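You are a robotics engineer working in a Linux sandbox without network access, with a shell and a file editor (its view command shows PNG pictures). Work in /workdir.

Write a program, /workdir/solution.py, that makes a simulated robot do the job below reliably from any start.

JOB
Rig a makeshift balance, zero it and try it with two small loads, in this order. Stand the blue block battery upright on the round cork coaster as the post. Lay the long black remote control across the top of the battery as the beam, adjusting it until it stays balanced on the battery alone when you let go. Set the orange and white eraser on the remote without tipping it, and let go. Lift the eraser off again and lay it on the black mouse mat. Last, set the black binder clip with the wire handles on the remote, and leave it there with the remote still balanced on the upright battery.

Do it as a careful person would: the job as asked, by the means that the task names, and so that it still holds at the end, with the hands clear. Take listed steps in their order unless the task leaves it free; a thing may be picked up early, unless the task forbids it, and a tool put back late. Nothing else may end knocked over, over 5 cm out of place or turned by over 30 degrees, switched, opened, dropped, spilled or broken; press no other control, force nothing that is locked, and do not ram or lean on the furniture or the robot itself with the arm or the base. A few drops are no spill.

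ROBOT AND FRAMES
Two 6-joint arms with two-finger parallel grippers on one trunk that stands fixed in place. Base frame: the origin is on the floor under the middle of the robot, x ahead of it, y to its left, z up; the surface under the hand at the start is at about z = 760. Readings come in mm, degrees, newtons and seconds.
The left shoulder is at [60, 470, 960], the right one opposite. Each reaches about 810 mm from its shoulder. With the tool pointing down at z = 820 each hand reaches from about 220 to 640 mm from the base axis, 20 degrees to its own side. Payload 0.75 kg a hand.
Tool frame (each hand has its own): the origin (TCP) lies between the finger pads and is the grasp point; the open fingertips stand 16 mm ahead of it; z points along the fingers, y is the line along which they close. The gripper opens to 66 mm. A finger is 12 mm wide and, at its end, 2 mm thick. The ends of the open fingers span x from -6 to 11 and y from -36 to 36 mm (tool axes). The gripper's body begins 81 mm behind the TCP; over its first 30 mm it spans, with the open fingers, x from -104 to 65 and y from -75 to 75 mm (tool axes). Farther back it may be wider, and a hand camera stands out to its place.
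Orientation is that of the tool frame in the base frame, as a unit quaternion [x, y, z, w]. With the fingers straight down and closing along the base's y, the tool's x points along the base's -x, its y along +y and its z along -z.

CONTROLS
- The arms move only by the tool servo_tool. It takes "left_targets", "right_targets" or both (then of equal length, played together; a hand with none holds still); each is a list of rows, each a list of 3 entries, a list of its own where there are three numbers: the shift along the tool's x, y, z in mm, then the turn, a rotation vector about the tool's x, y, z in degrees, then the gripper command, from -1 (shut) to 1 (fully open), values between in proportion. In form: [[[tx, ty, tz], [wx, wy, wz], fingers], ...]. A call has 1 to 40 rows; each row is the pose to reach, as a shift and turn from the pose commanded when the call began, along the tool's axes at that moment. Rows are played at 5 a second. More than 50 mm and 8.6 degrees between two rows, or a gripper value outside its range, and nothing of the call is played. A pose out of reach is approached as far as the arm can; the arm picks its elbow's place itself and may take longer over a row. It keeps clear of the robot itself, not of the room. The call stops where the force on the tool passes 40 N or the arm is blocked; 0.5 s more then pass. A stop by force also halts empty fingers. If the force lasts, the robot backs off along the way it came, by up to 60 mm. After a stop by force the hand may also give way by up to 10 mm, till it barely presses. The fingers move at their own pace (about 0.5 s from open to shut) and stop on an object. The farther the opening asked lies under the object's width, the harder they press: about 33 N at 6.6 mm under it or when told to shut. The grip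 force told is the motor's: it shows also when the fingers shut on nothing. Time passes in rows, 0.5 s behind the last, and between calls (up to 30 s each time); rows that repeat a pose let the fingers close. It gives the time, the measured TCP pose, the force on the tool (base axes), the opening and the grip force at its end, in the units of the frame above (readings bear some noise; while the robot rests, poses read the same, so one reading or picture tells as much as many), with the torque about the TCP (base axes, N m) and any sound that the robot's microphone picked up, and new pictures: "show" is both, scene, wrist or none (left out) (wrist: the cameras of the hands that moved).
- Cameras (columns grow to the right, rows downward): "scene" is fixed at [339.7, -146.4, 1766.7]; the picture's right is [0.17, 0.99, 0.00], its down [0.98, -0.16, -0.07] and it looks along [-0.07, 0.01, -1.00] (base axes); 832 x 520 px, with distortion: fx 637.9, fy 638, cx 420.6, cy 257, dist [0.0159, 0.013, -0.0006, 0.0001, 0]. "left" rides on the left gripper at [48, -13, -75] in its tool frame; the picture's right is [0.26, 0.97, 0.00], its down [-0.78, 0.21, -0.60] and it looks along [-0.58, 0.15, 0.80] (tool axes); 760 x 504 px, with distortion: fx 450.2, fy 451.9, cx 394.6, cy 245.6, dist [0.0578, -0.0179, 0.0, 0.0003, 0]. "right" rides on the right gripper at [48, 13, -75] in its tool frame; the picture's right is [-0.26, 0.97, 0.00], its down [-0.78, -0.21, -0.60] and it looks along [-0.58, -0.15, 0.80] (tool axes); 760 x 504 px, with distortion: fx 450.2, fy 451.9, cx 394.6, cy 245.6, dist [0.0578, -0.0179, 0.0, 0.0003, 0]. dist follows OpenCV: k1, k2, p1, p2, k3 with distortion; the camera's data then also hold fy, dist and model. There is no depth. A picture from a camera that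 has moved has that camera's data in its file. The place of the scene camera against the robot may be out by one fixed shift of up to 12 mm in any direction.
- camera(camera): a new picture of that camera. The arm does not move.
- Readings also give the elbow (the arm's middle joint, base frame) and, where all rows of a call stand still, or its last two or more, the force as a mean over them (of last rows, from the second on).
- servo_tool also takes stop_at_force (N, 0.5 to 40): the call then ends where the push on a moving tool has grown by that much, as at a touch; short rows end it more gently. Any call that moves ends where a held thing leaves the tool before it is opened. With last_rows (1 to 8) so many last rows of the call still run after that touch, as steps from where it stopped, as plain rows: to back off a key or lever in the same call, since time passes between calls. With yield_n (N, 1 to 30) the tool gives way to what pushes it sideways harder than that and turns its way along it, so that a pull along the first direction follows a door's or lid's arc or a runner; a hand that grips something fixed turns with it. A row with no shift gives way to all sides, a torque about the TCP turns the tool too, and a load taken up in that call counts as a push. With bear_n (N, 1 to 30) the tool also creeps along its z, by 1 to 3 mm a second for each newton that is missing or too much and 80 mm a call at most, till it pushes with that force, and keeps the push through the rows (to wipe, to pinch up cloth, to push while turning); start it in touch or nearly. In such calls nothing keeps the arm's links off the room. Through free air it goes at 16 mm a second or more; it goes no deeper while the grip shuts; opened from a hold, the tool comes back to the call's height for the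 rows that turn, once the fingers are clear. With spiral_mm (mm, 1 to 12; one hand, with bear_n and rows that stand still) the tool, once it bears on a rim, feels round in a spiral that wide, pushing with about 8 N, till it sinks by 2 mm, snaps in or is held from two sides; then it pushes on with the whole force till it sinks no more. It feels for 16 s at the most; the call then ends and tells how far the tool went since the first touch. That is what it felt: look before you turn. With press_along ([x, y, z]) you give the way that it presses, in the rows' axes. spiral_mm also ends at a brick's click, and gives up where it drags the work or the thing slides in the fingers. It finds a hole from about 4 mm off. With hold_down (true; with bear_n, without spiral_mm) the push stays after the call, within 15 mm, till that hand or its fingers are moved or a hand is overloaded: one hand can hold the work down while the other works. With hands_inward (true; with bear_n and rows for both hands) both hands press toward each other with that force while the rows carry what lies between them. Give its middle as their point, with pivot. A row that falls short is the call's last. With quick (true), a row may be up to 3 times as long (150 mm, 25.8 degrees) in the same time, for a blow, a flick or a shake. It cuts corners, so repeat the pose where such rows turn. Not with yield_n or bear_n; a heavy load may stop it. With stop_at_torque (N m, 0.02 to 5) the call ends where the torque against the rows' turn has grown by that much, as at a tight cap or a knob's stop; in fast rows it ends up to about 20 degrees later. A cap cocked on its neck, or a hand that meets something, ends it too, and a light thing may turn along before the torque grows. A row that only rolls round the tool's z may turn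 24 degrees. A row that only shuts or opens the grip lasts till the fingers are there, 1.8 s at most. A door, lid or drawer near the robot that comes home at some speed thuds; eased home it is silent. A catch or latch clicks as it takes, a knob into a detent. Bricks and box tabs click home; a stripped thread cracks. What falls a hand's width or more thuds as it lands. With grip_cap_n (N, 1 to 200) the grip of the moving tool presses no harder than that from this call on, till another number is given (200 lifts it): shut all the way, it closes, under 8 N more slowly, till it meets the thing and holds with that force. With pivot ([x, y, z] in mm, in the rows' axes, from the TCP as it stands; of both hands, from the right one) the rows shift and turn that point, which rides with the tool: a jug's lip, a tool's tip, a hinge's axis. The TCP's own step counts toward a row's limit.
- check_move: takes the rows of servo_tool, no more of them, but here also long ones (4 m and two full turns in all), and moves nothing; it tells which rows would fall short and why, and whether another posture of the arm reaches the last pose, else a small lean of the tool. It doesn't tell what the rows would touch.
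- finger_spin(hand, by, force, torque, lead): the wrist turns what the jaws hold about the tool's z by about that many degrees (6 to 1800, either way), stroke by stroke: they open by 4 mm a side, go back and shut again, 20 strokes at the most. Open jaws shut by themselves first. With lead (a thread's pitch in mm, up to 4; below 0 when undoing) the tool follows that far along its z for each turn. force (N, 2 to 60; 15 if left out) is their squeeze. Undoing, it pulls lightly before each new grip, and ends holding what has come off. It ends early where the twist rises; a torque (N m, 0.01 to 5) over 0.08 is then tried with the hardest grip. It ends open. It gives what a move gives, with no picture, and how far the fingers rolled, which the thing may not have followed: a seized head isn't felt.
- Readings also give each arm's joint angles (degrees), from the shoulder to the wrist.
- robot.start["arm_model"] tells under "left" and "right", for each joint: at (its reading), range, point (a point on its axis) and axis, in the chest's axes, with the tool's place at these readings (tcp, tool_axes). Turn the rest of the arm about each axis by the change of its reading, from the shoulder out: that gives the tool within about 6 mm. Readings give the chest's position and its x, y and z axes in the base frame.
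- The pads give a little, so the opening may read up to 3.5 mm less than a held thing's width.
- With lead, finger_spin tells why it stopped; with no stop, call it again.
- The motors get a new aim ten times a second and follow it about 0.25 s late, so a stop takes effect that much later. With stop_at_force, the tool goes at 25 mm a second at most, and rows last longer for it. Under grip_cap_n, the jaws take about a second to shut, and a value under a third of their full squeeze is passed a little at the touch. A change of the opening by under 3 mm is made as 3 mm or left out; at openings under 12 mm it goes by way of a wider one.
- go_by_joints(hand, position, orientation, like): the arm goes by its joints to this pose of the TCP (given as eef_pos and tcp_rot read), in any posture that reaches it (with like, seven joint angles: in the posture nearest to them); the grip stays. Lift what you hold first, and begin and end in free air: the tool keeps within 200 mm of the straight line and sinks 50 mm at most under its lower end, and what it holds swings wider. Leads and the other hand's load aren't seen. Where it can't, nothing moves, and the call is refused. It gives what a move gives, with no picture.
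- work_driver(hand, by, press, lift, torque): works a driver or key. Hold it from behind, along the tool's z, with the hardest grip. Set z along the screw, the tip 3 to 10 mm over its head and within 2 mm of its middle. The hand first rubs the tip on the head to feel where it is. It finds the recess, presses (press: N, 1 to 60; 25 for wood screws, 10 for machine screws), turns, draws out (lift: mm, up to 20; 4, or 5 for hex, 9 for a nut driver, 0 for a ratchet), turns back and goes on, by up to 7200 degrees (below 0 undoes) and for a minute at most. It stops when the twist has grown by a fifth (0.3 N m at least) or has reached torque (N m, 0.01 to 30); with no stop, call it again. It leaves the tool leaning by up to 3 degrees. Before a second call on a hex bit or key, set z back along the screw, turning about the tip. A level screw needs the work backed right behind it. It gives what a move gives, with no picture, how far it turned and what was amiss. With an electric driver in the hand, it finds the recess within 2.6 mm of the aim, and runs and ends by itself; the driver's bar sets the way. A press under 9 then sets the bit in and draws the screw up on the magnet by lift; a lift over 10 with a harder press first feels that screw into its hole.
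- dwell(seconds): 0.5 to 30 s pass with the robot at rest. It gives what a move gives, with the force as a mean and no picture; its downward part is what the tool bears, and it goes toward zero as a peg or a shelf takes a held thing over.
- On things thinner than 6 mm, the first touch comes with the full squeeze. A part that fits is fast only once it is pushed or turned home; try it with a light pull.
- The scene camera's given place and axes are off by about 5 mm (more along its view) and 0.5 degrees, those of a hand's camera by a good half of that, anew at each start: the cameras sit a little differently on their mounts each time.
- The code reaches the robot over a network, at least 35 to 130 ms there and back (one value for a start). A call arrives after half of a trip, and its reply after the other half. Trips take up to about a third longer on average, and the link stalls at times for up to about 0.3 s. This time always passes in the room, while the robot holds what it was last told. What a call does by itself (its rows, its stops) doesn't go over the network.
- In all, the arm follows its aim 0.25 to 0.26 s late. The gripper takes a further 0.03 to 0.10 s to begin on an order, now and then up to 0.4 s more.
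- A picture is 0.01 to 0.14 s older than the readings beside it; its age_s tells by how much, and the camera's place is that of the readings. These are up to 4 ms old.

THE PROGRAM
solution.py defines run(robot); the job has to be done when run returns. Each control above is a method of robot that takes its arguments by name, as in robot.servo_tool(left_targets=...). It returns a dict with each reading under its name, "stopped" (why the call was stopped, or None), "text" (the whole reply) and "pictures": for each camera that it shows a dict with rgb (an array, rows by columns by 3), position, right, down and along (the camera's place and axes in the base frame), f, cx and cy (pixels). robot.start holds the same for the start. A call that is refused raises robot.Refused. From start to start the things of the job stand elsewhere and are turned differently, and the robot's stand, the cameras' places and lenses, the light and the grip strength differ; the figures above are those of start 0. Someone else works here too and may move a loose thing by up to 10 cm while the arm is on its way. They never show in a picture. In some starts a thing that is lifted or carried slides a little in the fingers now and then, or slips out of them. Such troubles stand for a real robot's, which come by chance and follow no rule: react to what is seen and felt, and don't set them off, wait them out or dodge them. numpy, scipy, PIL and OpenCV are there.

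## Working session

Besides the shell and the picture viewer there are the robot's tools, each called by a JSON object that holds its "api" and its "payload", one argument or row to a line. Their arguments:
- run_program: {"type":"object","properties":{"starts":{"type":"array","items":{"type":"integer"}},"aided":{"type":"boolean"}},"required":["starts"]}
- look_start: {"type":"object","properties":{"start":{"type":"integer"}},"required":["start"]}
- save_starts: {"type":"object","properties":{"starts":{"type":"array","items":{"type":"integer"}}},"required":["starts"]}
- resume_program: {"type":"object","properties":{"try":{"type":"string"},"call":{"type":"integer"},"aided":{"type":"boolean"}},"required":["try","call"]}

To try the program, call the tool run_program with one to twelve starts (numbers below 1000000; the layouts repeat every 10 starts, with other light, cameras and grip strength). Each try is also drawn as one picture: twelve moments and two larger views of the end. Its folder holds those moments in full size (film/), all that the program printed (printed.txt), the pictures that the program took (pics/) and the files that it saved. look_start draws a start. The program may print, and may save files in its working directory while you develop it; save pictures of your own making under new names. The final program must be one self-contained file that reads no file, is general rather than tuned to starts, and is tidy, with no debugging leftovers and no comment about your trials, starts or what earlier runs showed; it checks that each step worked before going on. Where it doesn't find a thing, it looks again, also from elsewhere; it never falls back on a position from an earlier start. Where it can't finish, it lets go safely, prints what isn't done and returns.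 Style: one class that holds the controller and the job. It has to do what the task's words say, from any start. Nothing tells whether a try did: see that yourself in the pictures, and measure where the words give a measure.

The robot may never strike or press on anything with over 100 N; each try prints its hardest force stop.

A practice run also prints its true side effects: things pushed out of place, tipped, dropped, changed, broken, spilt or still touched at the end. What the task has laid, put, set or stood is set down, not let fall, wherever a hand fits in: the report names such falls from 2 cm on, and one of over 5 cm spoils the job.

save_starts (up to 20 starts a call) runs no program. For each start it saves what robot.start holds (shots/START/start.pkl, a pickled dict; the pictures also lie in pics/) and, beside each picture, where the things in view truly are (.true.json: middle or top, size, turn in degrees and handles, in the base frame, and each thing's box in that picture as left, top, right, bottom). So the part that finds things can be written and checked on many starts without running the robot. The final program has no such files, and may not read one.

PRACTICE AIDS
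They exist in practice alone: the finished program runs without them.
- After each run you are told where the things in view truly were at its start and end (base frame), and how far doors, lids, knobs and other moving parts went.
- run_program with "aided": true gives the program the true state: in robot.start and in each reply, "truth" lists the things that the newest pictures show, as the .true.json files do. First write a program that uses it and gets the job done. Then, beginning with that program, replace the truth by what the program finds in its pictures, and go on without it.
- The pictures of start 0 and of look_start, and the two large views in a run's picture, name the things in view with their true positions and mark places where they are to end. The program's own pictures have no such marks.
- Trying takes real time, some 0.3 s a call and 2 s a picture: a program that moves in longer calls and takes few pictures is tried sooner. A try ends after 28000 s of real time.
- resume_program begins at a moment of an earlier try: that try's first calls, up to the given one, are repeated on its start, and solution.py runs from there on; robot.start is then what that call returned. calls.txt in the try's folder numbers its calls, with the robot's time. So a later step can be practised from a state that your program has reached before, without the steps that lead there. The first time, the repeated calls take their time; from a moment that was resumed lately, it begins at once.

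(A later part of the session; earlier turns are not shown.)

{"api": "run_program", "payload": {
  "starts": [1,2,3,4,5,6],
  "aided": true
}}

```text
start 1: the program ran to its end; ended at 431 s after 252 calls; force stops 0; side effects: none; picture: runs/013_start1/film.png
truly, at the start (base frame, mm): block battery middle [410.0, -130.0, 787.0], turned -90.0 degrees; coaster middle [430.0, -10.0, 766.0], turned -90.0 degrees; remote control middle [274.0, 205.0, 769.0], turned 5.0 degrees; eraser middle [330.0, 0.0, 769.0], turned -90.0 degrees; mouse mat middle [421.0, -93.0, 761.0], turned -91.0 degrees; binder clip middle [330.0, -110.0, 771.0], turned 0.0 degrees; computer glass door middle [549.0, -281.0, 996.0], turned to 0.0 degrees (shut 0.0, open 48.0); number pad enter key middle [370.0, 97.0, 786.0], slid to -0.0 (shut 0.0, open 4.0); number pad dot key middle [360.0, 116.0, 785.0], slid to -0.0 (shut 0.0, open 4.0); number pad three key middle [379.0, 116.0, 786.0], slid to -0.0 (shut 0.0, open 4.0); number pad zero key middle [360.0, 145.0, 785.0], slid to -0.0 (shut 0.0, open 4.0); number pad two key middle [379.0, 135.0, 786.0], slid to -0.0 (shut 0.0, open 4.0); number pad six key middle [398.0, 116.0, 787.0], slid to -0.0 (shut 0.0, open 4.0); number pad plus key middle [408.0, 97.0, 788.0], slid to -0.0 (shut 0.0, open 4.0); number pad one key middle [379.0, 154.0, 786.0], slid to -0.0 (shut 0.0, open 4.0); number pad five key middle [398.0, 135.0, 787.0], slid to -0.0 (shut 0.0, open 4.0)
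truly, at the end (base frame, mm): block battery middle [431.0, -7.0, 793.0], turned -52.0 degrees; coaster middle [430.0, -10.0, 766.0], turned -90.0 degrees; remote control middle [430.0, -5.0, 826.0], turned 36.0 degrees; eraser middle [329.0, 2.0, 769.0], turned -91.0 degrees; mouse mat middle [422.0, -92.0, 761.0], turned -91.0 degrees; binder clip middle [449.0, 7.0, 839.0], turned -53.0 degrees; second alt key middle [358.0, 314.0, 785.0], slid to -0.0 (shut 0.0, open 4.0); fn key middle [358.0, 290.0, 785.0], slid to -0.0 (shut 0.0, open 4.0); menu key middle [359.0, 266.0, 785.0], slid to -0.0 (shut 0.0, open 4.0); dot key middle [377.0, 312.0, 786.0], slid to -0.0 (shut 0.0, open 4.0); slash key middle [377.0, 292.0, 786.0], slid to -0.0 (shut 0.0, open 4.0); comma key middle [377.0, 331.0, 786.0], slid to -0.0 (shut 0.0, open 4.0); second ctrl key middle [359.0, 242.0, 785.0], slid to -0.0 (shut 0.0, open 4.0); second shift key middle [378.0, 257.0, 786.0], slid to -0.0 (shut 0.0, open 4.0); semicolon key middle [396.0, 302.0, 787.0], slid to -0.0 (shut 0.0, open 4.0); l key middle [396.0, 321.0, 787.0], slid to -0.0 (shut 0.0, open 4.0)
truly, parts that move: computer glass door turns from 0 (shut) to 48 (open) degrees: 0 at the start, 0 to 0 on the way, 0 at the end; number pad enter key slides from 0 (shut) to 4 (open) mm: -0 at the start, -0 to -0 on the way, -0 at the end; number pad dot key slides from 0 (shut) to 4 (open) mm: -0 at the start, -0 to -0 on the way, -0 at the end; number pad three key slides from 0 (shut) to 4 (open) mm: -0 at the start, -0 to -0 on the way, -0 at the end; number pad zero key slides from 0 (shut) to 4 (open) mm: -0 at the start, -0 to -0 on the way, -0 at the end; number pad two key slides from 0 (shut) to 4 (open) mm: -0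 at the start, -0 to -0 on the way, -0 at the end; number pad six key slides from 0 (shut) to 4 (open) mm: -0 at the start, -0 to -0 on the way, -0 at the end; number pad plus key slides from 0 (shut) to 4 (open) mm: -0 at the start, -0 to -0 on the way, -0 at the end
calls 253 pictures 68 real 677 s

start 2: the program ran to its end; ended at 453 s after 273 calls; force stops 0; side effects: none; picture: runs/013_start2/film.png
truly, at the start (base frame, mm): block battery middle [460.0, -180.0, 787.0], turned -90.0 degrees; coaster middle [480.0, -60.0, 766.0], turned -90.0 degrees; remote control middle [323.0, 170.0, 769.0], turned -175.0 degrees; eraser middle [380.0, -50.0, 769.0], turned -90.0 degrees; mouse mat middle [471.0, -143.0, 761.0], turned -91.0 degrees; binder clip middle [380.0, -160.0, 771.0], turned 0.0 degrees; number pad dot key middle [410.0, 66.0, 785.0], slid to -0.0 (shut 0.0, open 4.0); number pad enter key middle [420.0, 47.0, 786.0], slid to -0.0 (shut 0.0, open 4.0); number pad zero key middle [410.0, 95.0, 785.0], slid to -0.0 (shut 0.0, open 4.0); number pad three key middle [429.0, 66.0, 786.0], slid to -0.0 (shut 0.0, open 4.0); number pad two key middle [429.0, 85.0, 786.0], slid to -0.0 (shut 0.0, open 4.0); number pad one key middle [429.0, 104.0, 786.0], slid to -0.0 (shut 0.0, open 4.0); number pad six key middle [448.0, 66.0, 787.0], slid to -0.0 (shut 0.0, open 4.0); right key middle [409.0, 128.0, 785.0], slid to -0.0 (shut 0.0, open 4.0); number pad five key middle [448.0, 85.0, 787.0], slid to -0.0 (shut 0.0, open 4.0); number pad plus key middle [458.0, 47.0, 788.0], slid to -0.0 (shut 0.0, open 4.0)
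truly, at the end (base frame, mm): block battery middle [481.0, -58.0, 793.0], turned -52.0 degrees; coaster middle [480.0, -60.0, 766.0], turned -90.0 degrees; remote control middle [478.0, -54.0, 826.0], turned -144.0 degrees; eraser middle [381.0, -49.0, 769.0], turned -90.0 degrees; mouse mat middle [472.0, -143.0, 761.0], turned -91.0 degrees; binder clip middle [497.0, -47.0, 840.0], turned -54.0 degrees; space key middle [408.0, 335.0, 785.0], slid to -0.0 (shut 0.0, open 4.0); second alt key middle [408.0, 264.0, 785.0], slid to -0.0 (shut 0.0, open 4.0); fn key middle [408.0, 240.0, 785.0], slid to -0.0 (shut 0.0, open 4.0); m key middle [427.0, 300.0, 786.0], slid to -0.0 (shut 0.0, open 4.0); n key middle [427.0, 319.0, 786.0], slid to -0.0 (shut 0.0, open 4.0); comma key middle [427.0, 281.0, 786.0], slid to -0.0 (shut 0.0, open 4.0); b key middle [427.0, 338.0, 786.0], slid to -0.0 (shut 0.0, open 4.0); dot key middle [427.0, 261.0, 786.0], slid to -0.0 (shut 0.0, open 4.0); v key middle [426.0, 357.0, 786.0], slid to -0.0 (shut 0.0, open 4.0); menu key middle [409.0, 216.0, 785.0], slid to -0.0 (shut 0.0, open 4.0)
truly, parts that move: number pad dot key slides from 0 (shut) to 4 (open) mm: -0 at the start, -0 to -0 on the way, -0 at the end; number pad enter key slides from 0 (shut) to 4 (open) mm: -0 at the start, -0 to -0 on the way, -0 at the end; number pad zero key slides from 0 (shut) to 4 (open) mm: -0 at the start, -0 to -0 on the way, -0 at the end; number pad three key slides from 0 (shut) to 4 (open) mm: -0 at the start, -0 to -0 on the way, -0 at the end; number pad two key slides from 0 (shut) to 4 (open) mm: -0 at the start, -0 to -0 on the way, -0 at the end; number pad one key slides from 0 (shut) to 4 (open) mm: -0 at the start, -0 to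 -0 on the way, -0 at the end; number pad six key slides from 0 (shut) to 4 (open) mm: -0 at the start, -0 to -0 on the way, -0 at the end; right key slides from 0 (shut) to 4 (open) mm: -0 at the start, -0 to -0 on the way, -0 at the end
calls 274 pictures 68 real 699 s

start 3: the program ran to its end; ended at 483 s after 274 calls; force stops 0; side effects: none; picture: runs/013_start3/film.png
truly, at the start (base frame, mm): block battery middle [410.0, -180.0, 787.0], turned -90.0 degrees; coaster middle [430.0, -60.0, 766.0], turned -90.0 degrees; remote control middle [283.0, 124.0, 769.0], turned 13.0 degrees; eraser middle [330.0, -50.0, 769.0], turned -90.0 degrees; mouse mat middle [422.0, -143.0, 761.0], turned -91.0 degrees; binder clip middle [330.0, -160.0, 771.0], turned 0.0 degrees; number pad enter key middle [370.0, 47.0, 786.0], slid to -0.0 (shut 0.0, open 4.0); number pad dot key middle [360.0, 66.0, 785.0], slid to -0.0 (shut 0.0, open 4.0); number pad three key middle [379.0, 66.0, 786.0], slid to -0.0 (shut 0.0, open 4.0); number pad plus key middle [408.0, 48.0, 788.0], slid to -0.0 (shut 0.0, open 4.0); number pad six key middle [398.0, 67.0, 787.0], slid to -0.0 (shut 0.0, open 4.0); number pad two key middle [379.0, 85.0, 786.0], slid to -0.0 (shut 0.0, open 4.0); number pad zero key middle [360.0, 95.0, 785.0], slid to -0.0 (shut 0.0, open 4.0); number pad five key middle [398.0, 86.0, 787.0], slid to -0.0 (shut 0.0, open 4.0); number pad nine key middle [417.0, 67.0, 788.0], slid to -0.0 (shut 0.0, open 4.0); number pad one key middle [379.0, 104.0, 786.0], slid to -0.0 (shut 0.0, open 4.0)
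truly, at the end (base frame, mm): block battery middle [431.0, -58.0, 793.0], turned -55.0 degrees; coaster middle [430.0, -60.0, 766.0], turned -90.0 degrees; remote control middle [430.0, -56.0, 826.0], turned 33.0 degrees; eraser middle [329.0, -50.0, 769.0], turned -90.0 degrees; mouse mat middle [422.0, -142.0, 761.0], turned -91.0 degrees; binder clip middle [447.0, -48.0, 840.0], turned -57.0 degrees; space key middle [357.0, 335.0, 785.0], slid to -0.0 (shut 0.0, open 4.0); second alt key middle [358.0, 264.0, 785.0], slid to -0.0 (shut 0.0, open 4.0); m key middle [377.0, 300.0, 786.0], slid to -0.0 (shut 0.0, open 4.0); n key middle [377.0, 319.0, 786.0], slid to -0.0 (shut 0.0, open 4.0); comma key middle [377.0, 281.0, 786.0], slid to -0.0 (shut 0.0, open 4.0); b key middle [376.0, 338.0, 786.0], slid to -0.0 (shut 0.0, open 4.0); fn key middle [358.0, 240.0, 785.0], slid to -0.0 (shut 0.0, open 4.0); dot key middle [377.0, 262.0, 786.0], slid to -0.0 (shut 0.0, open 4.0); v key middle [376.0, 357.0, 786.0], slid to -0.0 (shut 0.0, open 4.0); j key middle [396.0, 309.0, 787.0], slid to -0.0 (shut 0.0, open 4.0)
truly, parts that move: number pad enter key slides from 0 (shut) to 4 (open) mm: -0 at the start, -0 to -0 on the way, -0 at the end; number pad dot key slides from 0 (shut) to 4 (open) mm: -0 at the start, -0 to -0 on the way, -0 at the end; number pad three key slides from 0 (shut) to 4 (open) mm: -0 at the start, -0 to -0 on the way, -0 at the end; number pad plus key slides from 0 (shut) to 4 (open) mm: -0 at the start, -0 to -0 on the way, -0 at the end; number pad six key slides from 0 (shut) to 4 (open) mm: -0 at the start, -0 to -0 on the way, -0 at the end; number pad two key slides from 0 (shut) to 4 (open) mm: -0 at the start, -0 to -0 on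 the way, -0 at the end; number pad zero key slides from 0 (shut) to 4 (open) mm: -0 at the start, -0 to -0 on the way, -0 at the end; number pad five key slides from 0 (shut) to 4 (open) mm: -0 at the start, -0 to -0 on the way, -0 at the end
calls 275 pictures 73 real 739 s

start 4: the program ran to its end; ended at 426 s after 253 calls; force stops 0; side effects: none; picture: runs/013_start4/film.png
truly, at the start (base frame, mm): block battery middle [410.0, -130.0, 787.0], turned -90.0 degrees; coaster middle [430.0, -10.0, 766.0], turned -90.0 degrees; remote control middle [279.0, 190.0, 769.0], turned -172.0 degrees; eraser middle [330.0, 0.0, 769.0], turned -90.0 degrees; mouse mat middle [421.0, -93.0, 761.0], turned -91.0 degrees; binder clip middle [330.0, -110.0, 771.0], turned 0.0 degrees; computer glass door middle [549.0, -281.0, 996.0], turned to 0.0 degrees (shut 0.0, open 48.0); number pad enter key middle [370.0, 97.0, 786.0], slid to -0.0 (shut 0.0, open 4.0); number pad dot key middle [360.0, 116.0, 785.0], slid to -0.0 (shut 0.0, open 4.0); number pad three key middle [379.0, 116.0, 786.0], slid to -0.0 (shut 0.0, open 4.0); number pad zero key middle [360.0, 145.0, 785.0], slid to -0.0 (shut 0.0, open 4.0); number pad two key middle [379.0, 135.0, 786.0], slid to -0.0 (shut 0.0, open 4.0); headset middle [438.0, -420.0, 1258.0], turned -90.0 degrees; number pad six key middle [398.0, 116.0, 787.0], slid to -0.0 (shut 0.0, open 4.0); number pad plus key middle [408.0, 97.0, 788.0], slid to -0.0 (shut 0.0, open 4.0); number pad one key middle [379.0, 154.0, 786.0], slid to -0.0 (shut 0.0, open 4.0)
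truly, at the end (base frame, mm): block battery middle [431.0, -8.0, 793.0], turned -52.0 degrees; coaster middle [430.0, -10.0, 766.0], turned -90.0 degrees; remote control middle [430.0, -6.0, 826.0], turned -145.0 degrees; eraser middle [331.0, 5.0, 769.0], turned -91.0 degrees; mouse mat middle [422.0, -92.0, 761.0], turned -91.0 degrees; binder clip middle [447.0, 4.0, 840.0], turned -55.0 degrees; second alt key middle [358.0, 314.0, 785.0], slid to -0.0 (shut 0.0, open 4.0); fn key middle [358.0, 290.0, 785.0], slid to -0.0 (shut 0.0, open 4.0); menu key middle [359.0, 266.0, 785.0], slid to -0.0 (shut 0.0, open 4.0); dot key middle [377.0, 312.0, 786.0], slid to -0.0 (shut 0.0, open 4.0); slash key middle [377.0, 292.0, 786.0], slid to -0.0 (shut 0.0, open 4.0); comma key middle [377.0, 331.0, 786.0], slid to -0.0 (shut 0.0, open 4.0); m key middle [377.0, 350.0, 786.0], slid to -0.0 (shut 0.0, open 4.0); second ctrl key middle [359.0, 242.0, 785.0], slid to -0.0 (shut 0.0, open 4.0); space key middle [358.0, 385.0, 785.0], slid to -0.0 (shut 0.0, open 4.0); second shift key middle [378.0, 257.0, 786.0], slid to -0.0 (shut 0.0, open 4.0)
truly, parts that move: computer glass door turns from 0 (shut) to 48 (open) degrees: 0 at the start, 0 to 0 on the way, 0 at the end; number pad enter key slides from 0 (shut) to 4 (open) mm: -0 at the start, -0 to -0 on the way, -0 at the end; number pad dot key slides from 0 (shut) to 4 (open) mm: -0 at the start, -0 to -0 on the way, -0 at the end; number pad three key slides from 0 (shut) to 4 (open) mm: -0 at the start, -0 to -0 on the way, -0 at the end; number pad zero key slides from 0 (shut) to 4 (open) mm: -0 at the start, -0 to -0 on the way, -0 at the end; number pad two key slides from 0 (shut) to 4 (open) mm: -0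 at the start, -0 to -0 on the way, -0 at the end; number pad six key slides from 0 (shut) to 4 (open) mm: -0 at the start, -0 to -0 on the way, -0 at the end; number pad plus key slides from 0 (shut) to 4 (open) mm: -0 at the start, -0 to -0 on the way, -0 at the end
calls 254 pictures 68 real 702 s

start 5: the program ran to its end; ended at 208 s after 90 calls; force stops 0; side effects: block battery is still touched; picture: runs/013_start5/film.png
truly, at the start (base frame, mm): block battery middle [460.0, -130.0, 787.0], turned -90.0 degrees; coaster middle [480.0, -10.0, 766.0], turned -90.0 degrees; remote control middle [336.0, 164.0, 769.0], turned -179.0 degrees; eraser middle [380.0, 0.0, 769.0], turned -90.0 degrees; mouse mat middle [471.0, -93.0, 761.0], turned -91.0 degrees; binder clip middle [380.0, -110.0, 771.0], turned 0.0 degrees; number pad dot key middle [410.0, 116.0, 785.0], slid to -0.0 (shut 0.0, open 4.0); number pad zero key middle [410.0, 145.0, 785.0], slid to -0.0 (shut 0.0, open 4.0); number pad two key middle [429.0, 135.0, 786.0], slid to -0.0 (shut 0.0, open 4.0); number pad three key middle [429.0, 116.0, 786.0], slid to -0.0 (shut 0.0, open 4.0); number pad enter key middle [420.0, 97.0, 786.0], slid to -0.0 (shut 0.0, open 4.0); number pad one key middle [429.0, 154.0, 786.0], slid to -0.0 (shut 0.0, open 4.0); number pad five key middle [448.0, 135.0, 787.0], slid to -0.0 (shut 0.0, open 4.0); number pad six key middle [448.0, 116.0, 787.0], slid to -0.0 (shut 0.0, open 4.0); number pad four key middle [448.0, 155.0, 787.0], slid to -0.0 (shut 0.0, open 4.0); right key middle [409.0, 178.0, 785.0], slid to -0.0 (shut 0.0, open 4.0)
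truly, at the end (base frame, mm): block battery middle [454.0, -193.0, 882.0], turned -89.0 degrees; coaster middle [480.0, -10.0, 766.0], turned -90.0 degrees; remote control middle [336.0, 164.0, 769.0], turned -179.0 degrees; eraser middle [380.0, 0.0, 769.0], turned -90.0 degrees; mouse mat middle [471.0, -93.0, 761.0], turned -91.0 degrees; binder clip middle [380.0, -110.0, 771.0], turned 0.0 degrees; back thumb button middle [539.0, -157.0, 784.0], slid to -0.0 (shut 0.0, open 1.0); forward thumb button middle [538.0, -141.0, 784.0], slid to -0.0 (shut 0.0, open 1.0); left mouse button middle [552.0, -119.0, 789.0], slid to -0.0 (shut 0.0, open 1.0); computer mouse middle [570.0, -150.0, 783.0], turned 0.0 degrees; scroll wheel middle [567.0, -118.0, 786.0], turned to -0.0 degrees (shut 0.0, open 360.0); right mouse button middle [582.0, -117.0, 789.0], slid to -0.0 (shut 0.0, open 1.0); computer glass door middle [605.0, -280.0, 996.0], turned to 0.0 degrees (shut 0.0, open 48.0); dust filter tray middle [600.0, -368.0, 775.0], slid to 0.0 (shut 0.0, open 190.0); second alt key middle [408.0, 314.0, 785.0], slid to -0.0 (shut 0.0, open 4.0); fn key middle [408.0, 290.0, 785.0], slid to -0.0 (shut 0.0, open 4.0)
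truly, parts that move: number pad dot key slides from 0 (shut) to 4 (open) mm: -0 at the start, -0 to -0 on the way, -0 at the end; number pad zero key slides from 0 (shut) to 4 (open) mm: -0 at the start, -0 to -0 on the way, -0 at the end; number pad two key slides from 0 (shut) to 4 (open) mm: -0 at the start, -0 to -0 on the way, -0 at the end; number pad three key slides from 0 (shut) to 4 (open) mm: -0 at the start, -0 to -0 on the way, -0 at the end; number pad enter key slides from 0 (shut) to 4 (open) mm: -0 at the start, -0 to -0 on the way, -0 at the end; number pad one key slides from 0 (shut) to 4 (open) mm: -0 at the start, -0 to -0 on the way, -0 at the end; number pad five key slides from 0 (shut) to 4 (open) mm: -0 at the start, -0 to -0 on the way, -0 at the end; number pad six key slides from 0 (shut) to 4 (open) mm: -0 at the start, -0 to -0 on the way, -0 at the end
Traceback (most recent call last):
  File "solution.py", line 833, in run
    try: job.run()
         ~~~~~~~^^
  File "solution.py", line 777, in run
    self.stand_battery()
    ~~~~~~~~~~~~~~~~~~^^
  File "solution.py", line 728, in stand_battery
    self.take(arm, BATTERY, self.lean_to_reach(arm, top + (0, 0, 40), heading, 15))
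    ~~~~~~~~~^^^^^^^^^^^^^^^^^^^^^^^^^^^^^^^^^^^^^^^^^^^^^^^^^^^^^^^^^^^^^^^^^^^^^^
  File "solution.py", line 643, in take
    pose = self.locate(arm, name)
  File "solution.py", line 629, in locate
    raise RuntimeError(f'the {name} was not found')
RuntimeError: the battery was not found
calls 91 pictures 30 real 512 s

start 6: the program ran to its end; ended at 446 s after 264 calls; force stops 0; side effects: none; picture: runs/013_start6/film.png
truly, at the start (base frame, mm): block battery middle [410.0, -130.0, 787.0], turned -90.0 degrees; coaster middle [430.0, -10.0, 766.0], turned -90.0 degrees; remote control middle [285.0, 171.0, 769.0], turned 175.0 degrees; eraser middle [330.0, 0.0, 769.0], turned -90.0 degrees; mouse mat middle [421.0, -93.0, 761.0], turned -91.0 degrees; binder clip middle [330.0, -110.0, 771.0], turned 0.0 degrees; number pad dot key middle [360.0, 116.0, 785.0], slid to -0.0 (shut 0.0, open 4.0); number pad enter key middle [370.0, 97.0, 786.0], slid to -0.0 (shut 0.0, open 4.0); number pad three key middle [379.0, 116.0, 786.0], slid to -0.0 (shut 0.0, open 4.0); number pad zero key middle [360.0, 145.0, 785.0], slid to -0.0 (shut 0.0, open 4.0); number pad two key middle [379.0, 135.0, 786.0], slid to -0.0 (shut 0.0, open 4.0); number pad six key middle [398.0, 116.0, 787.0], slid to -0.0 (shut 0.0, open 4.0); number pad five key middle [398.0, 135.0, 787.0], slid to -0.0 (shut 0.0, open 4.0); number pad plus key middle [408.0, 97.0, 788.0], slid to -0.0 (shut 0.0, open 4.0); number pad one key middle [379.0, 154.0, 786.0], slid to -0.0 (shut 0.0, open 4.0); number pad nine key middle [417.0, 117.0, 788.0], slid to -0.0 (shut 0.0, open 4.0)
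truly, at the end (base frame, mm): block battery middle [432.0, -9.0, 793.0], turned -52.0 degrees; coaster middle [431.0, -10.0, 766.0], turned -90.0 degrees; remote control middle [432.0, -8.0, 826.0], turned -145.0 degrees; eraser middle [330.0, 6.0, 769.0], turned -91.0 degrees; mouse mat middle [422.0, -92.0, 761.0], turned -91.0 degrees; binder clip middle [445.0, 1.0, 841.0], turned -54.0 degrees; second alt key middle [358.0, 314.0, 785.0], slid to -0.0 (shut 0.0, open 4.0); fn key middle [358.0, 290.0, 785.0], slid to -0.0 (shut 0.0, open 4.0); menu key middle [359.0, 266.0, 785.0], slid to -0.0 (shut 0.0, open 4.0); dot key middle [377.0, 312.0, 786.0], slid to -0.0 (shut 0.0, open 4.0); slash key middle [377.0, 292.0, 786.0], slid to -0.0 (shut 0.0, open 4.0); comma key middle [377.0, 331.0, 786.0], slid to -0.0 (shut 0.0, open 4.0); second ctrl key middle [359.0, 242.0, 785.0], slid to -0.0 (shut 0.0, open 4.0); m key middle [377.0, 350.0, 786.0], slid to -0.0 (shut 0.0, open 4.0); second shift key middle [378.0, 257.0, 786.0], slid to -0.0 (shut 0.0, open 4.0); space key middle [358.0, 385.0, 785.0], slid to -0.0 (shut 0.0, open 4.0)
truly, parts that move: number pad dot key slides from 0 (shut) to 4 (open) mm: -0 at the start, -0 to -0 on the way, -0 at the end; number pad enter key slides from 0 (shut) to 4 (open) mm: -0 at the start, -0 to -0 on the way, -0 at the end; number pad three key slides from 0 (shut) to 4 (open) mm: -0 at the start, -0 to -0 on the way, -0 at the end; number pad zero key slides from 0 (shut) to 4 (open) mm: -0 at the start, -0 to -0 on the way, -0 at the end; number pad two key slides from 0 (shut) to 4 (open) mm: -0 at the start, -0 to -0 on the way, -0 at the end; number pad six key slides from 0 (shut) to 4 (open) mm: -0 at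 the start, -0 to -0 on the way, -0 at the end; number pad five key slides from 0 (shut) to 4 (open) mm: -0 at the start, -0 to -0 on the way, -0 at the end; number pad plus key slides from 0 (shut) to 4 (open) mm: -0 at the start, -0 to -0 on the way, -0 at the end
calls 265 pictures 70 real 683 s
```

```bash
cd /workdir; grep -v survey runs/013_start5/trace.txt | cut -c1-170 | head -60; grep -h "SOUND\|STOP" runs/013_start*/trace.txt | head
```

```text
  5    15 spot battery None 0.86 [ 455.33 -146.29  763.00] -0.00
  5    15 spot eraser None 0.96 [374.67 -14.62 763.00] 91.60
  5    15 spot binder clip None 0.41 [ 373.42 -140.01  763.00] 91.47
  5    15 spot remote control None 0.93 [ 329.73  149.77  763.00] -89.70
 24    54 fingers 0.71 [ 0.14  0.38  1.66  0.18 -0.14 -0.14]
 43    93 fingers 0.87 [-3.39 -1.59 -1.28 -0.23  0.04 -0.14]
 43    93 frame off [ 3.92  3.10 -0.00] 0.36
 43    93 left [-0.31  0.09  0.42 -0.15 -0.91  3.90  0.02 -1.34 -0.81  0.17 -0.32  0.01 -0.14 -1.63 -0.16 -0.31  0.02 -0.03]
 43    93 right [-0.24  0.04 -0.29  0.73 -1.17 -0.56 -0.00  1.34 -2.22  0.18  0.13 -0.01  1.79  2.05 -0.22 -0.21  0.10  0.05]
 46    98 spot battery right 0.74 [ 462.33 -128.29  763.00] 35.76
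 46    98 measure battery 0.56 128
 46    98    TRUE battery true-est [ 3.50 -0.90 -0.10] yaw -45 tilt 0/0.1 [460.0, -130.0, 787.0] age 0
 50   105 measure battery 0.62 82
 50   105    TRUE battery true-est [ 4.00 -0.70  0.10] yaw -43 tilt 0/0.1 [460.0, -130.0, 787.0] age 0
 55   114 measure battery 0.55 128
 55   114 at grip [ 1.09 -0.54 -0.01  0.02  0.03  1.83]
 56   117 closed [ -9.62   0.11 -24.60   0.06  21.04  -0.06] 30.20
 57   117 measure battery 0.28 110
 57   117 in hand False
 59   120    TRUE battery true-est [ 4.80  0.40  0.70] yaw -45 tilt 2/0.7 [457.0, -130.0, 797.0] age 0
 63   130 spot battery right 0.61 [ 437.53 -156.91  763.00] 98.34
 63   130 measure battery 0.30 127
 66   140 spot battery None 0.72 [ 576.53 -198.91  763.00] 80.46
  STOP 67 servo_tool stopped in row 36 (right hand): the arm was blocked; the commanded pose is now the measured one
  STOP 68 servo_tool stopped in row 8 (right hand): the arm was blocked (forearm on something outside); the commanded pose is now the measured one
 69   151 spot battery right 0.57 [ 506.53 -183.91  763.00] 116.22
 69   151 measure battery 0.32 128
 72   158 spot battery right 0.67 [ 486.69 -100.36  763.00] 80.46
 72   158 measure battery 0.30 128
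 76   170 spot battery right 0.66 [450.07 -85.13 763.00] 143.04
 76   170 measure battery 0.22 128
 79   179 spot battery right 0.66 [ 349.90 -114.68  763.00] 125.16
 79   179 measure battery 0.29 128
 83   189 spot battery right 0.58 [ 417.36 -140.46  763.00] 26.82
 83   189 measure battery 0.20 128
 86   199 spot battery right 0.70 [ 440.99 -203.69  763.00] 178.80
 86   199 measure battery 0.28 128
  STOP 88 servo_tool stopped in row 21 (right hand): the arm was blocked (forearm on something outside); the commanded pose is now the measured one
  STOP 89 servo_tool stopped in row 7 (right hand): the arm was blocked (forearm on something outside); the commanded pose is now the measured one
 90   208 spot battery right 0.65 [ 488.16 -181.14  763.00] 8.94
 90   208 measure battery 0.20 128
Traceback (most recent call last):
  File "solution.py", line 833, in run
    try: job.run()
         ~~~~~~~^^
  File "solution.py", line 777, in run
    self.stand_battery()
    ~~~~~~~~~~~~~~~~~~^^
  File "solution.py", line 728, in stand_battery
    self.take(arm, BATTERY, self.lean_to_reach(arm, top + (0, 0, 40), heading, 15))
    ~~~~~~~~~^^^^^^^^^^^^^^^^^^^^^^^^^^^^^^^^^^^^^^^^^^^^^^^^^^^^^^^^^^^^^^^^^^^^^^
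  File "solution.py", line 643, in take
    pose = self.locate(arm, name)
  File "solution.py", line 629, in locate
    raise RuntimeError(f'the {name} was not found')
RuntimeError: the battery was not found
  STOP 67 servo_tool stopped in row 36 (right hand): the arm was blocked; the commanded pose is now the measured one
  STOP 68 servo_tool stopped in row 8 (right hand): the arm was blocked (forearm on something outside); the commanded pose is now the measured one
  STOP 88 servo_tool stopped in row 21 (right hand): the arm was blocked (forearm on something outside); the commanded pose is now the measured one
  STOP 89 servo_tool stopped in row 7 (right hand): the arm was blocked (forearm on something outside); the commanded pose is now the measured one
```

View /workdir/runs/013_start5/film.png

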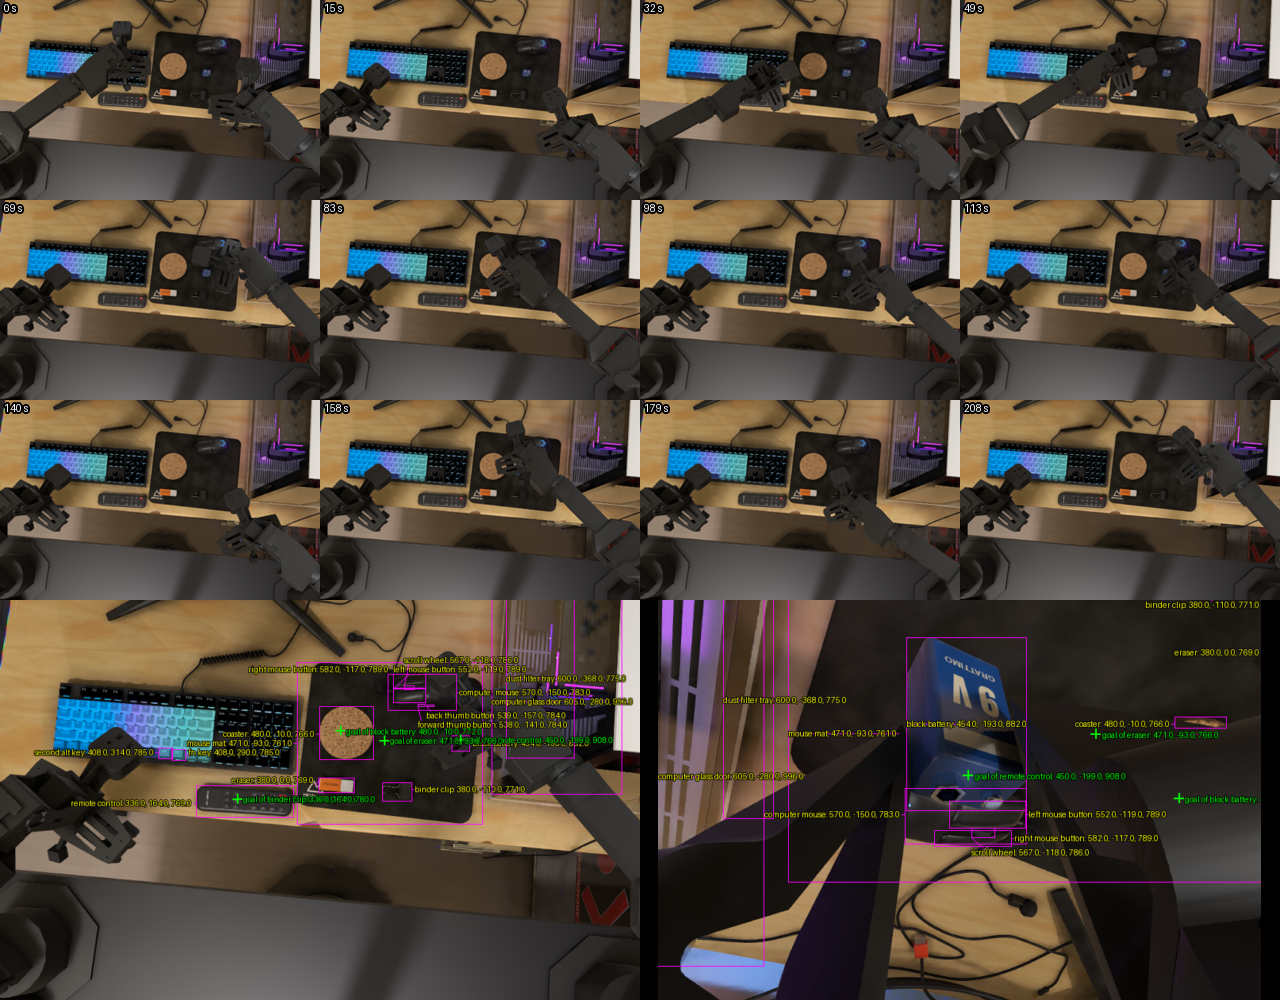

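```bash
cd /workdir; grep -v "survey" runs/013_start3/trace.txt | cut -c1-150 | sed 's/true-est//; s/ age 0//; s/   TRUE/T/' | awk 'NR>8'
```

```text
 41    90 right [-0.91 -0.17 -0.44  2.76 -0.13 -3.32 -0.05 -0.30 -1.88  0.40  0.35 -0.04 -2.28 -2.19 -0.93 -0.13  0.18  0.12]
 44    95 spot battery right 0.79 [ 410.16 -179.38  763.00] -0.00
 44    95 measure battery 0.99 128
 44    95 T battery  [ 0.70  0.90 -0.30] yaw -0 tilt 0/0.1 [410.0, -180.0, 787.0]
 48   104 measure battery 0.98 107
 48   104 T battery  [ 0.90  0.70  0.00] yaw -0 tilt 0/0.1 [410.0, -180.0, 787.0]
 52   111 measure battery 0.87 128
 52   111 at grip [-0.47  0.49  0.20  0.10  0.05 -0.03]
 53   114 closed [ -8.32   0.50 -25.40   0.17  15.18  -0.13] 25.80
 54   114 measure battery 0.91 77
 54   114 in hand [ -7.50   0.22 -25.29   0.16  15.24  -0.17]
 56   117 T battery  [ 2.60  0.50  0.60] yaw -0 tilt 0/0.6 [410.0, -181.0, 798.0]
 60   128 T battery  [ 1.40  1.20  0.20] yaw 0 tilt 0/0.2 [431.0, -59.0, 808.0]
 72   141 touch [ 4.13  4.13  4.03  3.54  3.24  1.82  0.90  0.70  0.29  0.18  0.21] lead 0.40 0.04
 73   142 down [-0.14  0.42  0.20]
 74   142 T battery  [ 1.50  1.30 -0.20] yaw 0 tilt 0/0.6 [430.0, -58.0, 793.0]
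 76   144 T battery  [ 1.50  1.30 -0.20] yaw 0 tilt 0/0.6 [430.0, -58.0, 793.0]
 78   148 T battery  [ 1.50  1.30 -0.20] yaw 0 tilt 0/0.6 [430.0, -58.0, 793.0]
 81   155 measure battery 0.92 128
 81   155 T battery  [-1.10  1.60  0.20] yaw 2 tilt 0/0.6 [430.0, -58.0, 793.0]
 84   165 measure battery 0.94 109
 84   165 T battery  [-0.60  1.20  1.10] yaw 0 tilt 0/0.4 [430.0, -58.0, 793.0]
 87   173 spot remote control left 0.93 [ 284.59  125.15  760.00] 104.81
 87   173 measure remote control 0.36 144
 89   178 spot remote control None 0.93 [ 284.59  139.52  760.00] 104.81
 91   183 spot remote control left 0.96 [ 284.59  125.15  760.00] 102.05
 91   183 measure remote control 0.56 144
 91   183 T remote control  [ 1.60  1.10  1.50] yaw -0 tilt 0/0.1 [283.0, 124.0, 769.0]
 94   191 measure remote control 0.77 84
 94   191 T remote control  [ 1.50 -0.80  2.60] yaw -0 tilt 0/0.1 [283.0, 124.0, 769.0]
 98   198 measure remote control 0.76 99
 98   198 at grip [-3.46 -0.22  0.69 -0.02  0.23 -0.11]
 99   201 closed [  -4.08   -0.50   -5.79  -40.99   -0.46 -175.22] 45.60
100   201 measure remote control 0.77 88
100   201 in hand [   1.23    0.33   -7.36  -40.44   -0.33 -175.11]
102   203 T remote control  [ 0.10 -0.90  2.30] yaw 0 tilt 0/0.8 [283.0, 125.0, 778.0]
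106   217 T remote control  [ 0.10 -0.20  2.60] yaw -0 tilt 0/0.6 [430.0, -57.0, 841.0]
124   235 touch [ 4.63  2.10  1.70  1.33  1.33 -0.16  0.12  0.13 -0.07 -1.46 -1.36 -1.46 -1.49 -1.47] lead 0.83 0.32
125   236 down [-0.90 -0.40 -1.35]
126   236 T remote control  [ 0.80 -0.20  2.40] yaw 0 tilt 0/0.6 [430.0, -57.0, 826.0]
128   238 T remote control  [ 0.80 -0.20  2.40] yaw 0 tilt 0/0.6 [430.0, -57.0, 826.0]
130   242 T remote control  [ 0.80 -0.20  2.40] yaw 0 tilt 0/0.6 [430.0, -57.0, 826.0]
134   252 T remote control  [ 0.80 -0.20  1.00] yaw 0 tilt 0/0.6 [430.0, -57.0, 826.0]
136   256 spot eraser right 0.95 [332.96 -47.83 763.00] 87.02
136   256 measure eraser 0.96 116
136   256 T eraser  [ 0.10  0.60 -0.20] yaw 0 tilt 0/0.0 [330.0, -50.0, 769.0]
139   263 measure eraser 0.57 90
139   263 T eraser  [ 1.10  1.40 -0.50] yaw -0 tilt 0/0.1 [330.0, -50.0, 769.0]
147   276 measure eraser 0.75 116
147   276 at grip [ 0.84  0.03 -0.45 -0.02 -0.08  0.27]
148   279 closed [-1.04 -0.29 -4.24 -0.14 14.71 -0.44] 21.40
149   279 measure eraser 0.84 75
149   279 in hand [-0.27 -0.38 -4.65 -0.24 14.63 -0.83]
151   282 T eraser  [ 0.90  1.10 -0.40] yaw -1 tilt 0/0.1 [330.0, -51.0, 782.0]
155   295 T eraser  [ 1.10  1.50 -0.30] yaw -1 tilt 0/0.2 [432.0, -57.0, 856.0]
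168   310 touch [ 3.85  3.85  3.75  2.14  1.94  1.41  0.64  0.35  0.35  0.36  0.35] lead 0.40 0.31
169   311 down [ 1.61  1.28  0.17]
170   311 T eraser  [ 0.90  0.90 -0.50] yaw -0 tilt 0/0.3 [433.0, -55.0, 840.0]
172   313 T eraser  [ 0.90  0.90 -0.50] yaw -0 tilt 0/0.3 [433.0, -55.0, 840.0]
174   316 T eraser  [ 0.90  0.90 -0.50] yaw -0 tilt 0/0.3 [433.0, -55.0, 840.0]
177   322 T eraser  [ 0.90  0.90 -0.30] yaw -0 tilt 0/0.3 [433.0, -55.0, 840.0]
177   322 T remote control  [ 0.80 -0.20  1.00] yaw 0 tilt 0/0.6 [430.0, -57.0, 826.0]
180   327 measure eraser 0.65 91
180   327 T eraser  [ 0.30  0.90 -0.30] yaw -0 tilt 0/0.2 [433.0, -55.0, 840.0]
184   333 measure eraser 0.59 116
184   333 at grip [ 0.53  0.12 -0.41  0.00 -0.04  0.45]
185   336 closed [-0.51 -0.54 -5.54  0.02 15.14 -0.00] 21.40
186   336 measure eraser 0.66 76
186   336 in hand [ 0.06 -0.49 -5.77 -0.14 15.10 -1.05]
188   339 T eraser  [ 0.70  2.00 -0.10] yaw -0 tilt 0/0.4 [433.0, -53.0, 852.0]
188   339 T remote control  [ 0.80 -0.20  1.00] yaw 0 tilt 0/0.6 [430.0, -57.0, 826.0]
192   352 T eraser  [ 0.50  1.80  0.10] yaw -1 tilt 0/0.1 [328.0, -49.0, 786.0]
208   369 touch [ 4.23  4.24  4.24  4.24  4.14  4.05  3.35  2.75  2.54 -0.39 -0.39 -0.49 -0.49 -0.59] lead 0.67 0.04
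209   370 down [-0.10  0.04 -0.59]
210   370 T eraser  [ 1.20  1.60  0.40] yaw 0 tilt 0/0.5 [329.0, -49.0, 769.0]
212   373 T eraser  [ 0.20  1.60  0.40] yaw 0 tilt 0/0.5 [329.0, -50.0, 769.0]
214   376 T eraser  [ 0.20  1.60  0.40] yaw 0 tilt 0/0.5 [329.0, -50.0, 769.0]
218   385 spot binder clip right 0.53 [ 333.51 -173.49  763.00] 91.47
218   385 measure binder clip 0.79 177
218   385 T binder clip  [-0.80  0.00 -0.70] yaw 1 tilt 0/0.1 [330.0, -160.0, 771.0]
222   394 measure binder clip 0.02 177
226   403 spot binder clip right 0.39 [ 389.32 -162.70  763.00] 95.45
226   403 measure binder clip 0.71 177
230   410 spot binder clip right 0.50 [ 387.60 -162.91  763.00] 91.47
230   410 measure binder clip 0.81 177
230   410 T binder clip  [-0.30 -0.50 -0.60] yaw 2 tilt 0/0.1 [384.0, -150.0, 771.0]
234   419 measure binder clip 0.56 177
234   419 T binder clip  [ 0.20  0.70 -0.90] yaw 0 tilt 0/0.3 [384.0, -150.0, 771.0]
242   433 measure binder clip 0.34 177
242   433 at grip False
243   436 closed [-0.76  0.45 -5.54 -0.29 14.67 -0.03] 31.30
244   436 measure binder clip 0.44 143
244   436 in hand False
246   438 T binder clip  [-0.40  0.60 -0.80] yaw 0 tilt 1/0.6 [383.0, -152.0, 784.0]
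250   453 T binder clip  [-0.20  0.60 -0.10] yaw 1 tilt 0/0.2 [445.0, -51.0, 859.0]
263   467 touch [ 3.85  2.56  2.13  2.03  1.93  1.71  0.34  0.34  0.24  0.14  0.14] lead 0.67 0.25
264   468 down [ 0.28 -0.32  0.13]
265   468 T binder clip  [-0.80  0.70 -0.90] yaw 1 tilt 0/0.4 [444.0, -50.0, 842.0]
267   470 T binder clip  [ 2.80  0.80 -2.90] yaw 1 tilt 6/0.4 [447.0, -48.0, 840.0]
269   473 T binder clip  [ 2.80  0.80 -2.90] yaw 1 tilt 6/0.4 [447.0, -48.0, 840.0]
272   478 T binder clip  [ 2.80  0.80 -2.80] yaw 1 tilt 6/0.4 [447.0, -48.0, 840.0]
272   478 T remote control  [ 1.60 -0.70  1.00] yaw 0 tilt 0/0.6 [430.0, -56.0, 826.0]
274   482 T remote control  [ 1.60 -0.70  1.00] yaw 0 tilt 0/0.6 [430.0, -56.0, 826.0]
```

```bash
cd /workdir; for s in 1 2 4 6; do echo == $s; grep -h "touch\|down\|closed" runs/013_start$s/trace.txt | cut -c1-170; grep -h "TRUE" runs/013_start$s/trace.txt | sed 's/true-est//; s/ age 0//; s/   TRUE/T/' | awk '{k=$4; if (k!=p) print l; p=k; l=$0} END{print l}' | cut -c1-120; done
```

```text
== 1
 50   108 closed [  -7.27   -0.21  -25.56  -23.68    0.03 -178.18] 25.70
 71   136 touch [ 4.52  4.93  4.93  4.83  4.73  4.12  0.34  0.34  0.34  0.24  0.43] lead 0.44 0.16
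 72   137 down [ 0.37  0.45  0.63]
 94   182 closed [  -1.38    0.07   -5.89  -23.75    0.09 -178.34] 45.50
125   226 touch [ 3.20  3.02  2.52  2.72  2.61  2.31  2.11  1.81 -0.18 -1.44 -1.44 -1.54 -1.64 -1.64] lead 0.78 0.18
126   227 down [-0.90  0.35 -0.94]
146   263 closed [-1.29  0.86 -4.72  0.07 14.97 -0.28] 21.40
165   294 touch [ 3.72  3.91  2.90  0.12 -0.07 -0.17 -0.09 -0.19] lead 0.22 0.28
166   295 down [ 0.93 -0.17 -0.09]
183   321 closed [ 0.04 -0.51 -4.90 -0.28 14.83 -0.09] 21.40
199   347 touch [ 3.44  3.45  3.45  3.25  0.06  0.06  0.05 -0.05  0.07] lead 0.71 0.72
200   348 down [-0.60  0.70  0.07]
218   380 closed [-3.40  0.11 -5.67  0.01 14.86  0.37] 31.40
241   416 touch [ 3.06  2.98  3.29  3.38  3.38  1.48 -0.43  1.19  1.09  1.18] lead 0.28 -0.22
242   416 down [ 0.40  1.23  2.98]

 83   158 T battery  [ 0.20 -1.10  1.00] yaw 0 tilt 0/0.3 [431.0, -8.0, 793.0]
135   242 T remote control  [ 2.90 -0.10  1.00] yaw -0 tilt 0/0.6 [430.0, -5.0, 826.0]
174   305 T eraser  [ 1.70  0.60 -0.50] yaw 0 tilt 0/0.3 [436.0, -6.0, 840.0]
174   305 T remote control  [ 2.90 -0.10  1.00] yaw -0 tilt 0/0.6 [430.0, -5.0, 826.0]
186   323 T eraser  [ 1.70  1.40  0.60] yaw -1 tilt 1/0.6 [434.0, -6.0, 851.0]
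186   323 T remote control  [ 2.90 -0.10  1.00] yaw -0 tilt 0/0.6 [430.0, -5.0, 826.0]
205   353 T eraser  [ 2.00  0.70 -0.20] yaw -0 tilt 0/0.6 [329.0, 2.0, 769.0]
250   427 T binder clip  [ 5.30  1.80 -4.00] yaw 2 tilt 7/0.2 [449.0, 7.0, 839.0]
252   431 T remote control  [ 2.90 -0.10  1.00] yaw 1 tilt 0/0.6 [430.0, -5.0, 826.0]
== 2
 58   120 closed [ -6.73   0.06 -25.99  23.45  -0.05 178.37] 26.00
 79   146 touch [ 4.70  4.96  4.76  4.56  4.46  4.16  3.46  2.36 -0.02 -0.11  0.32  0.39  0.39] lead 0.61 0.15
 80   147 down [ 1.38  0.42  0.29]
104   197 closed [-5.38 -0.63 -4.62 -0.10 35.25  0.05] 45.50
131   235 touch [ 3.72  3.29  3.19  2.99  1.98  1.69  1.50 -0.95 -0.95 -1.05 -1.05 -1.03] lead 0.91 0.55
132   236 down [-0.76 -0.28 -0.95]
155   277 closed [-2.02  0.07 -4.68  0.06 14.91 -0.07] 21.60
177   309 touch [ 3.40  3.42  3.24  3.04  2.85  2.65  1.34  0.34  0.25  0.15  0.21  0.21] lead 0.67 0.13
178   310 down [ 0.13 -0.12  0.21]
199   342 closed [-0.98 -0.30 -5.15 -0.33 14.99  0.11] 21.60
220   372 touch [ 3.45  3.57  3.29  3.19  3.19  2.99  2.62  0.13  0.13  0.11  0.03  0.01] lead 0.82 0.31
221   373 down [ 0.01 -0.41 -0.07]
242   410 closed [-1.61  0.49 -4.98  0.05 14.81  0.23] 31.50
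262   437 touch [ 4.10  4.21  4.21  3.09  2.38  1.98  1.68  1.51  1.11  0.65  0.55  0.55  0.58] lead 1.07 0.55
263   438 down [ 0.11  0.30  0.47]

 91   169 T battery  [-1.10 -1.30  0.50] yaw -0 tilt 0/0.2 [481.0, -58.0, 793.0]
141   251 T remote control  [-5.50  1.00  0.40] yaw 0 tilt 0/0.5 [478.0, -54.0, 826.0]
186   320 T eraser  [ 0.80  0.20 -0.40] yaw 0 tilt 0/0.3 [483.0, -58.0, 840.0]
186   320 T remote control  [-4.70  0.40  0.40] yaw 0 tilt 0/0.5 [478.0, -55.0, 826.0]
202   344 T eraser  [ 0.60  0.60 -0.00] yaw -1 tilt 1/0.7 [481.0, -59.0, 852.0]
202   344 T remote control  [-4.70  0.40  0.40] yaw 0 tilt 0/0.5 [478.0, -55.0, 826.0]
226   378 T eraser  [ 0.20  0.10 -0.20] yaw -1 tilt 0/0.3 [381.0, -49.0, 769.0]
271   448 T binder clip  [ 3.70  0.40 -2.90] yaw 0 tilt 6/0.3 [497.0, -47.0, 840.0]
273   453 T remote control  [-5.50  1.00  0.40] yaw 0 tilt 0/0.5 [478.0, -54.0, 826.0]
== 4
 51   107 closed [  -7.51    0.19  -25.71  -23.71    0.07 -178.17] 25.80
 75   139 touch [ 3.23  3.34  3.22  2.82  1.24  1.24  0.54  0.54  0.44  0.44  0.33] lead 0.46 0.03
 76   140 down [ 0.48  0.11  0.64]
100   189 closed [-2.19  0.32 -6.04  0.14 16.38  0.04] 45.60
125   223 touch [ 3.78  3.38  3.07  2.77  0.98 -0.10 -0.20 -0.30 -1.02 -1.01 -1.32 -1.02 -1.02] lead 0.87 0.33
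126   224 down [ 0.43 -0.28 -1.12]
147   261 closed [-1.09 -0.27 -4.78 -0.11 14.80 -0.11] 21.40
163   288 touch [ 3.29  3.48  3.01  1.71  1.80  1.69  1.40  1.30] lead 0.18 0.05
164   289 down [ 0.04  0.02  1.41]
185   321 closed [-0.93  0.16 -3.73 -0.21 15.46  0.33] 21.40
203   348 touch [ 3.64  3.92  3.82  2.73  2.25  1.93  0.64  0.54  0.43  0.33  0.34] lead 0.69 0.31
204   349 down [ 0.44 -1.16  0.44]
223   382 closed [-1.72  0.09 -5.92 -0.01 14.91  0.06] 31.50
242   410 touch [ 4.85  4.53  4.23  4.03  3.83  3.82  0.13  0.04  0.04  0.03 -0.37] lead 0.58 0.17
243   411 down [ 0.04 -0.31 -0.56]

 87   162 T battery  [ 0.40 -0.20  1.40] yaw 1 tilt 0/0.3 [431.0, -8.0, 793.0]
135   239 T remote control  [-2.50  0.20  1.40] yaw -0 tilt 0/0.2 [430.0, -6.0, 826.0]
172   299 T eraser  [ 0.90  2.80 -0.50] yaw -0 tilt 0/0.4 [432.0, -5.0, 840.0]
172   299 T remote control  [-2.50  0.20  1.40] yaw -0 tilt 0/0.2 [430.0, -6.0, 826.0]
188   324 T eraser  [ 2.10  1.10 -0.70] yaw 0 tilt 0/0.7 [432.0, -6.0, 851.0]
188   324 T remote control  [-2.50  0.20  1.40] yaw -0 tilt 0/0.2 [430.0, -6.0, 826.0]
209   354 T eraser  [ 2.10  1.90 -0.20] yaw -0 tilt 0/0.3 [330.0, 5.0, 769.0]
251   421 T binder clip  [ 3.30  1.90 -2.90] yaw -0 tilt 6/0.4 [447.0, 4.0, 840.0]
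253   426 T remote control  [-2.50  0.20  1.40] yaw -0 tilt 0/0.2 [430.0, -6.0, 826.0]
== 6
 55   113 closed [ -7.13  -0.86 -24.96  23.88   0.18 178.22] 25.90
 76   140 touch [ 4.70  4.81  4.61  2.02  2.02  2.02  1.91  0.72  0.72  0.71  0.62  0.52] lead 0.51 0.21
 77   142 down [ 1.21  0.75  1.60]
104   202 closed [-2.63  0.10 -6.12 -0.13 16.33  0.20] 45.50
126   231 touch [ 4.78  3.56  2.66  0.38  0.38  0.28 -0.65 -1.14 -2.15 -2.35 -2.43 -2.43 -2.23] lead 0.80 0.66
127   232 down [ 0.72 -0.39 -2.25]
149   272 closed [-1.75  0.33 -3.85  0.25 15.17 -0.19] 21.40
168   300 touch [ 4.55  4.25  4.36  4.26  4.05  3.86  3.24  0.08 -0.21 -0.31 -0.21 -0.21] lead 0.46 0.12
169   301 down [ 0.03  0.92 -0.33]
187   329 closed [-1.74  0.04 -4.11 -0.02 15.49  0.07] 21.40
207   358 touch [ 4.64  4.74  4.44  3.64  3.14  2.14  1.94  1.34  1.24  1.04  0.95  0.95] lead 0.92 0.37
208   359 down [ 1.10  0.20  0.94]
228   396 closed [-0.70 -0.35 -5.32 -0.08 14.59 -0.25] 31.50
253   430 touch [ 4.21  4.61  4.53  4.43  4.33  4.23  2.41  2.31  2.11  1.51  0.11  0.00  0.00 -0.27 -0.37] lead 0.71 0.21
254   431 down [ 0.21  0.33 -0.37]

 88   164 T battery  [-0.20  0.50  0.40] yaw 0 tilt 0/0.4 [432.0, -9.0, 793.0]
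136   247 T remote control  [-1.00  0.90  0.40] yaw -0 tilt 0/0.4 [432.0, -8.0, 826.0]
177   311 T eraser  [ 0.50  0.40 -0.30] yaw 0 tilt 0/0.4 [431.0, -8.0, 840.0]
177   311 T remote control  [-1.00  0.90  0.40] yaw -0 tilt 0/0.4 [432.0, -8.0, 826.0]
190   331 T eraser  [ 1.60 -0.10 -0.70] yaw 0 tilt 1/1.1 [431.0, -9.0, 847.0]
190   331 T remote control  [-1.00  0.90  0.40] yaw -0 tilt 0/0.4 [432.0, -8.0, 826.0]
213   365 T eraser  [ 3.00  0.80 -0.80] yaw -0 tilt 0/0.1 [330.0, 6.0, 769.0]
262   441 T binder clip  [ 1.90  0.10 -1.80] yaw 1 tilt 5/0.3 [445.0, 1.0, 841.0]
264   446 T remote control  [-1.00  0.90  0.40] yaw -0 tilt 0/0.4 [432.0, -8.0, 826.0]
```

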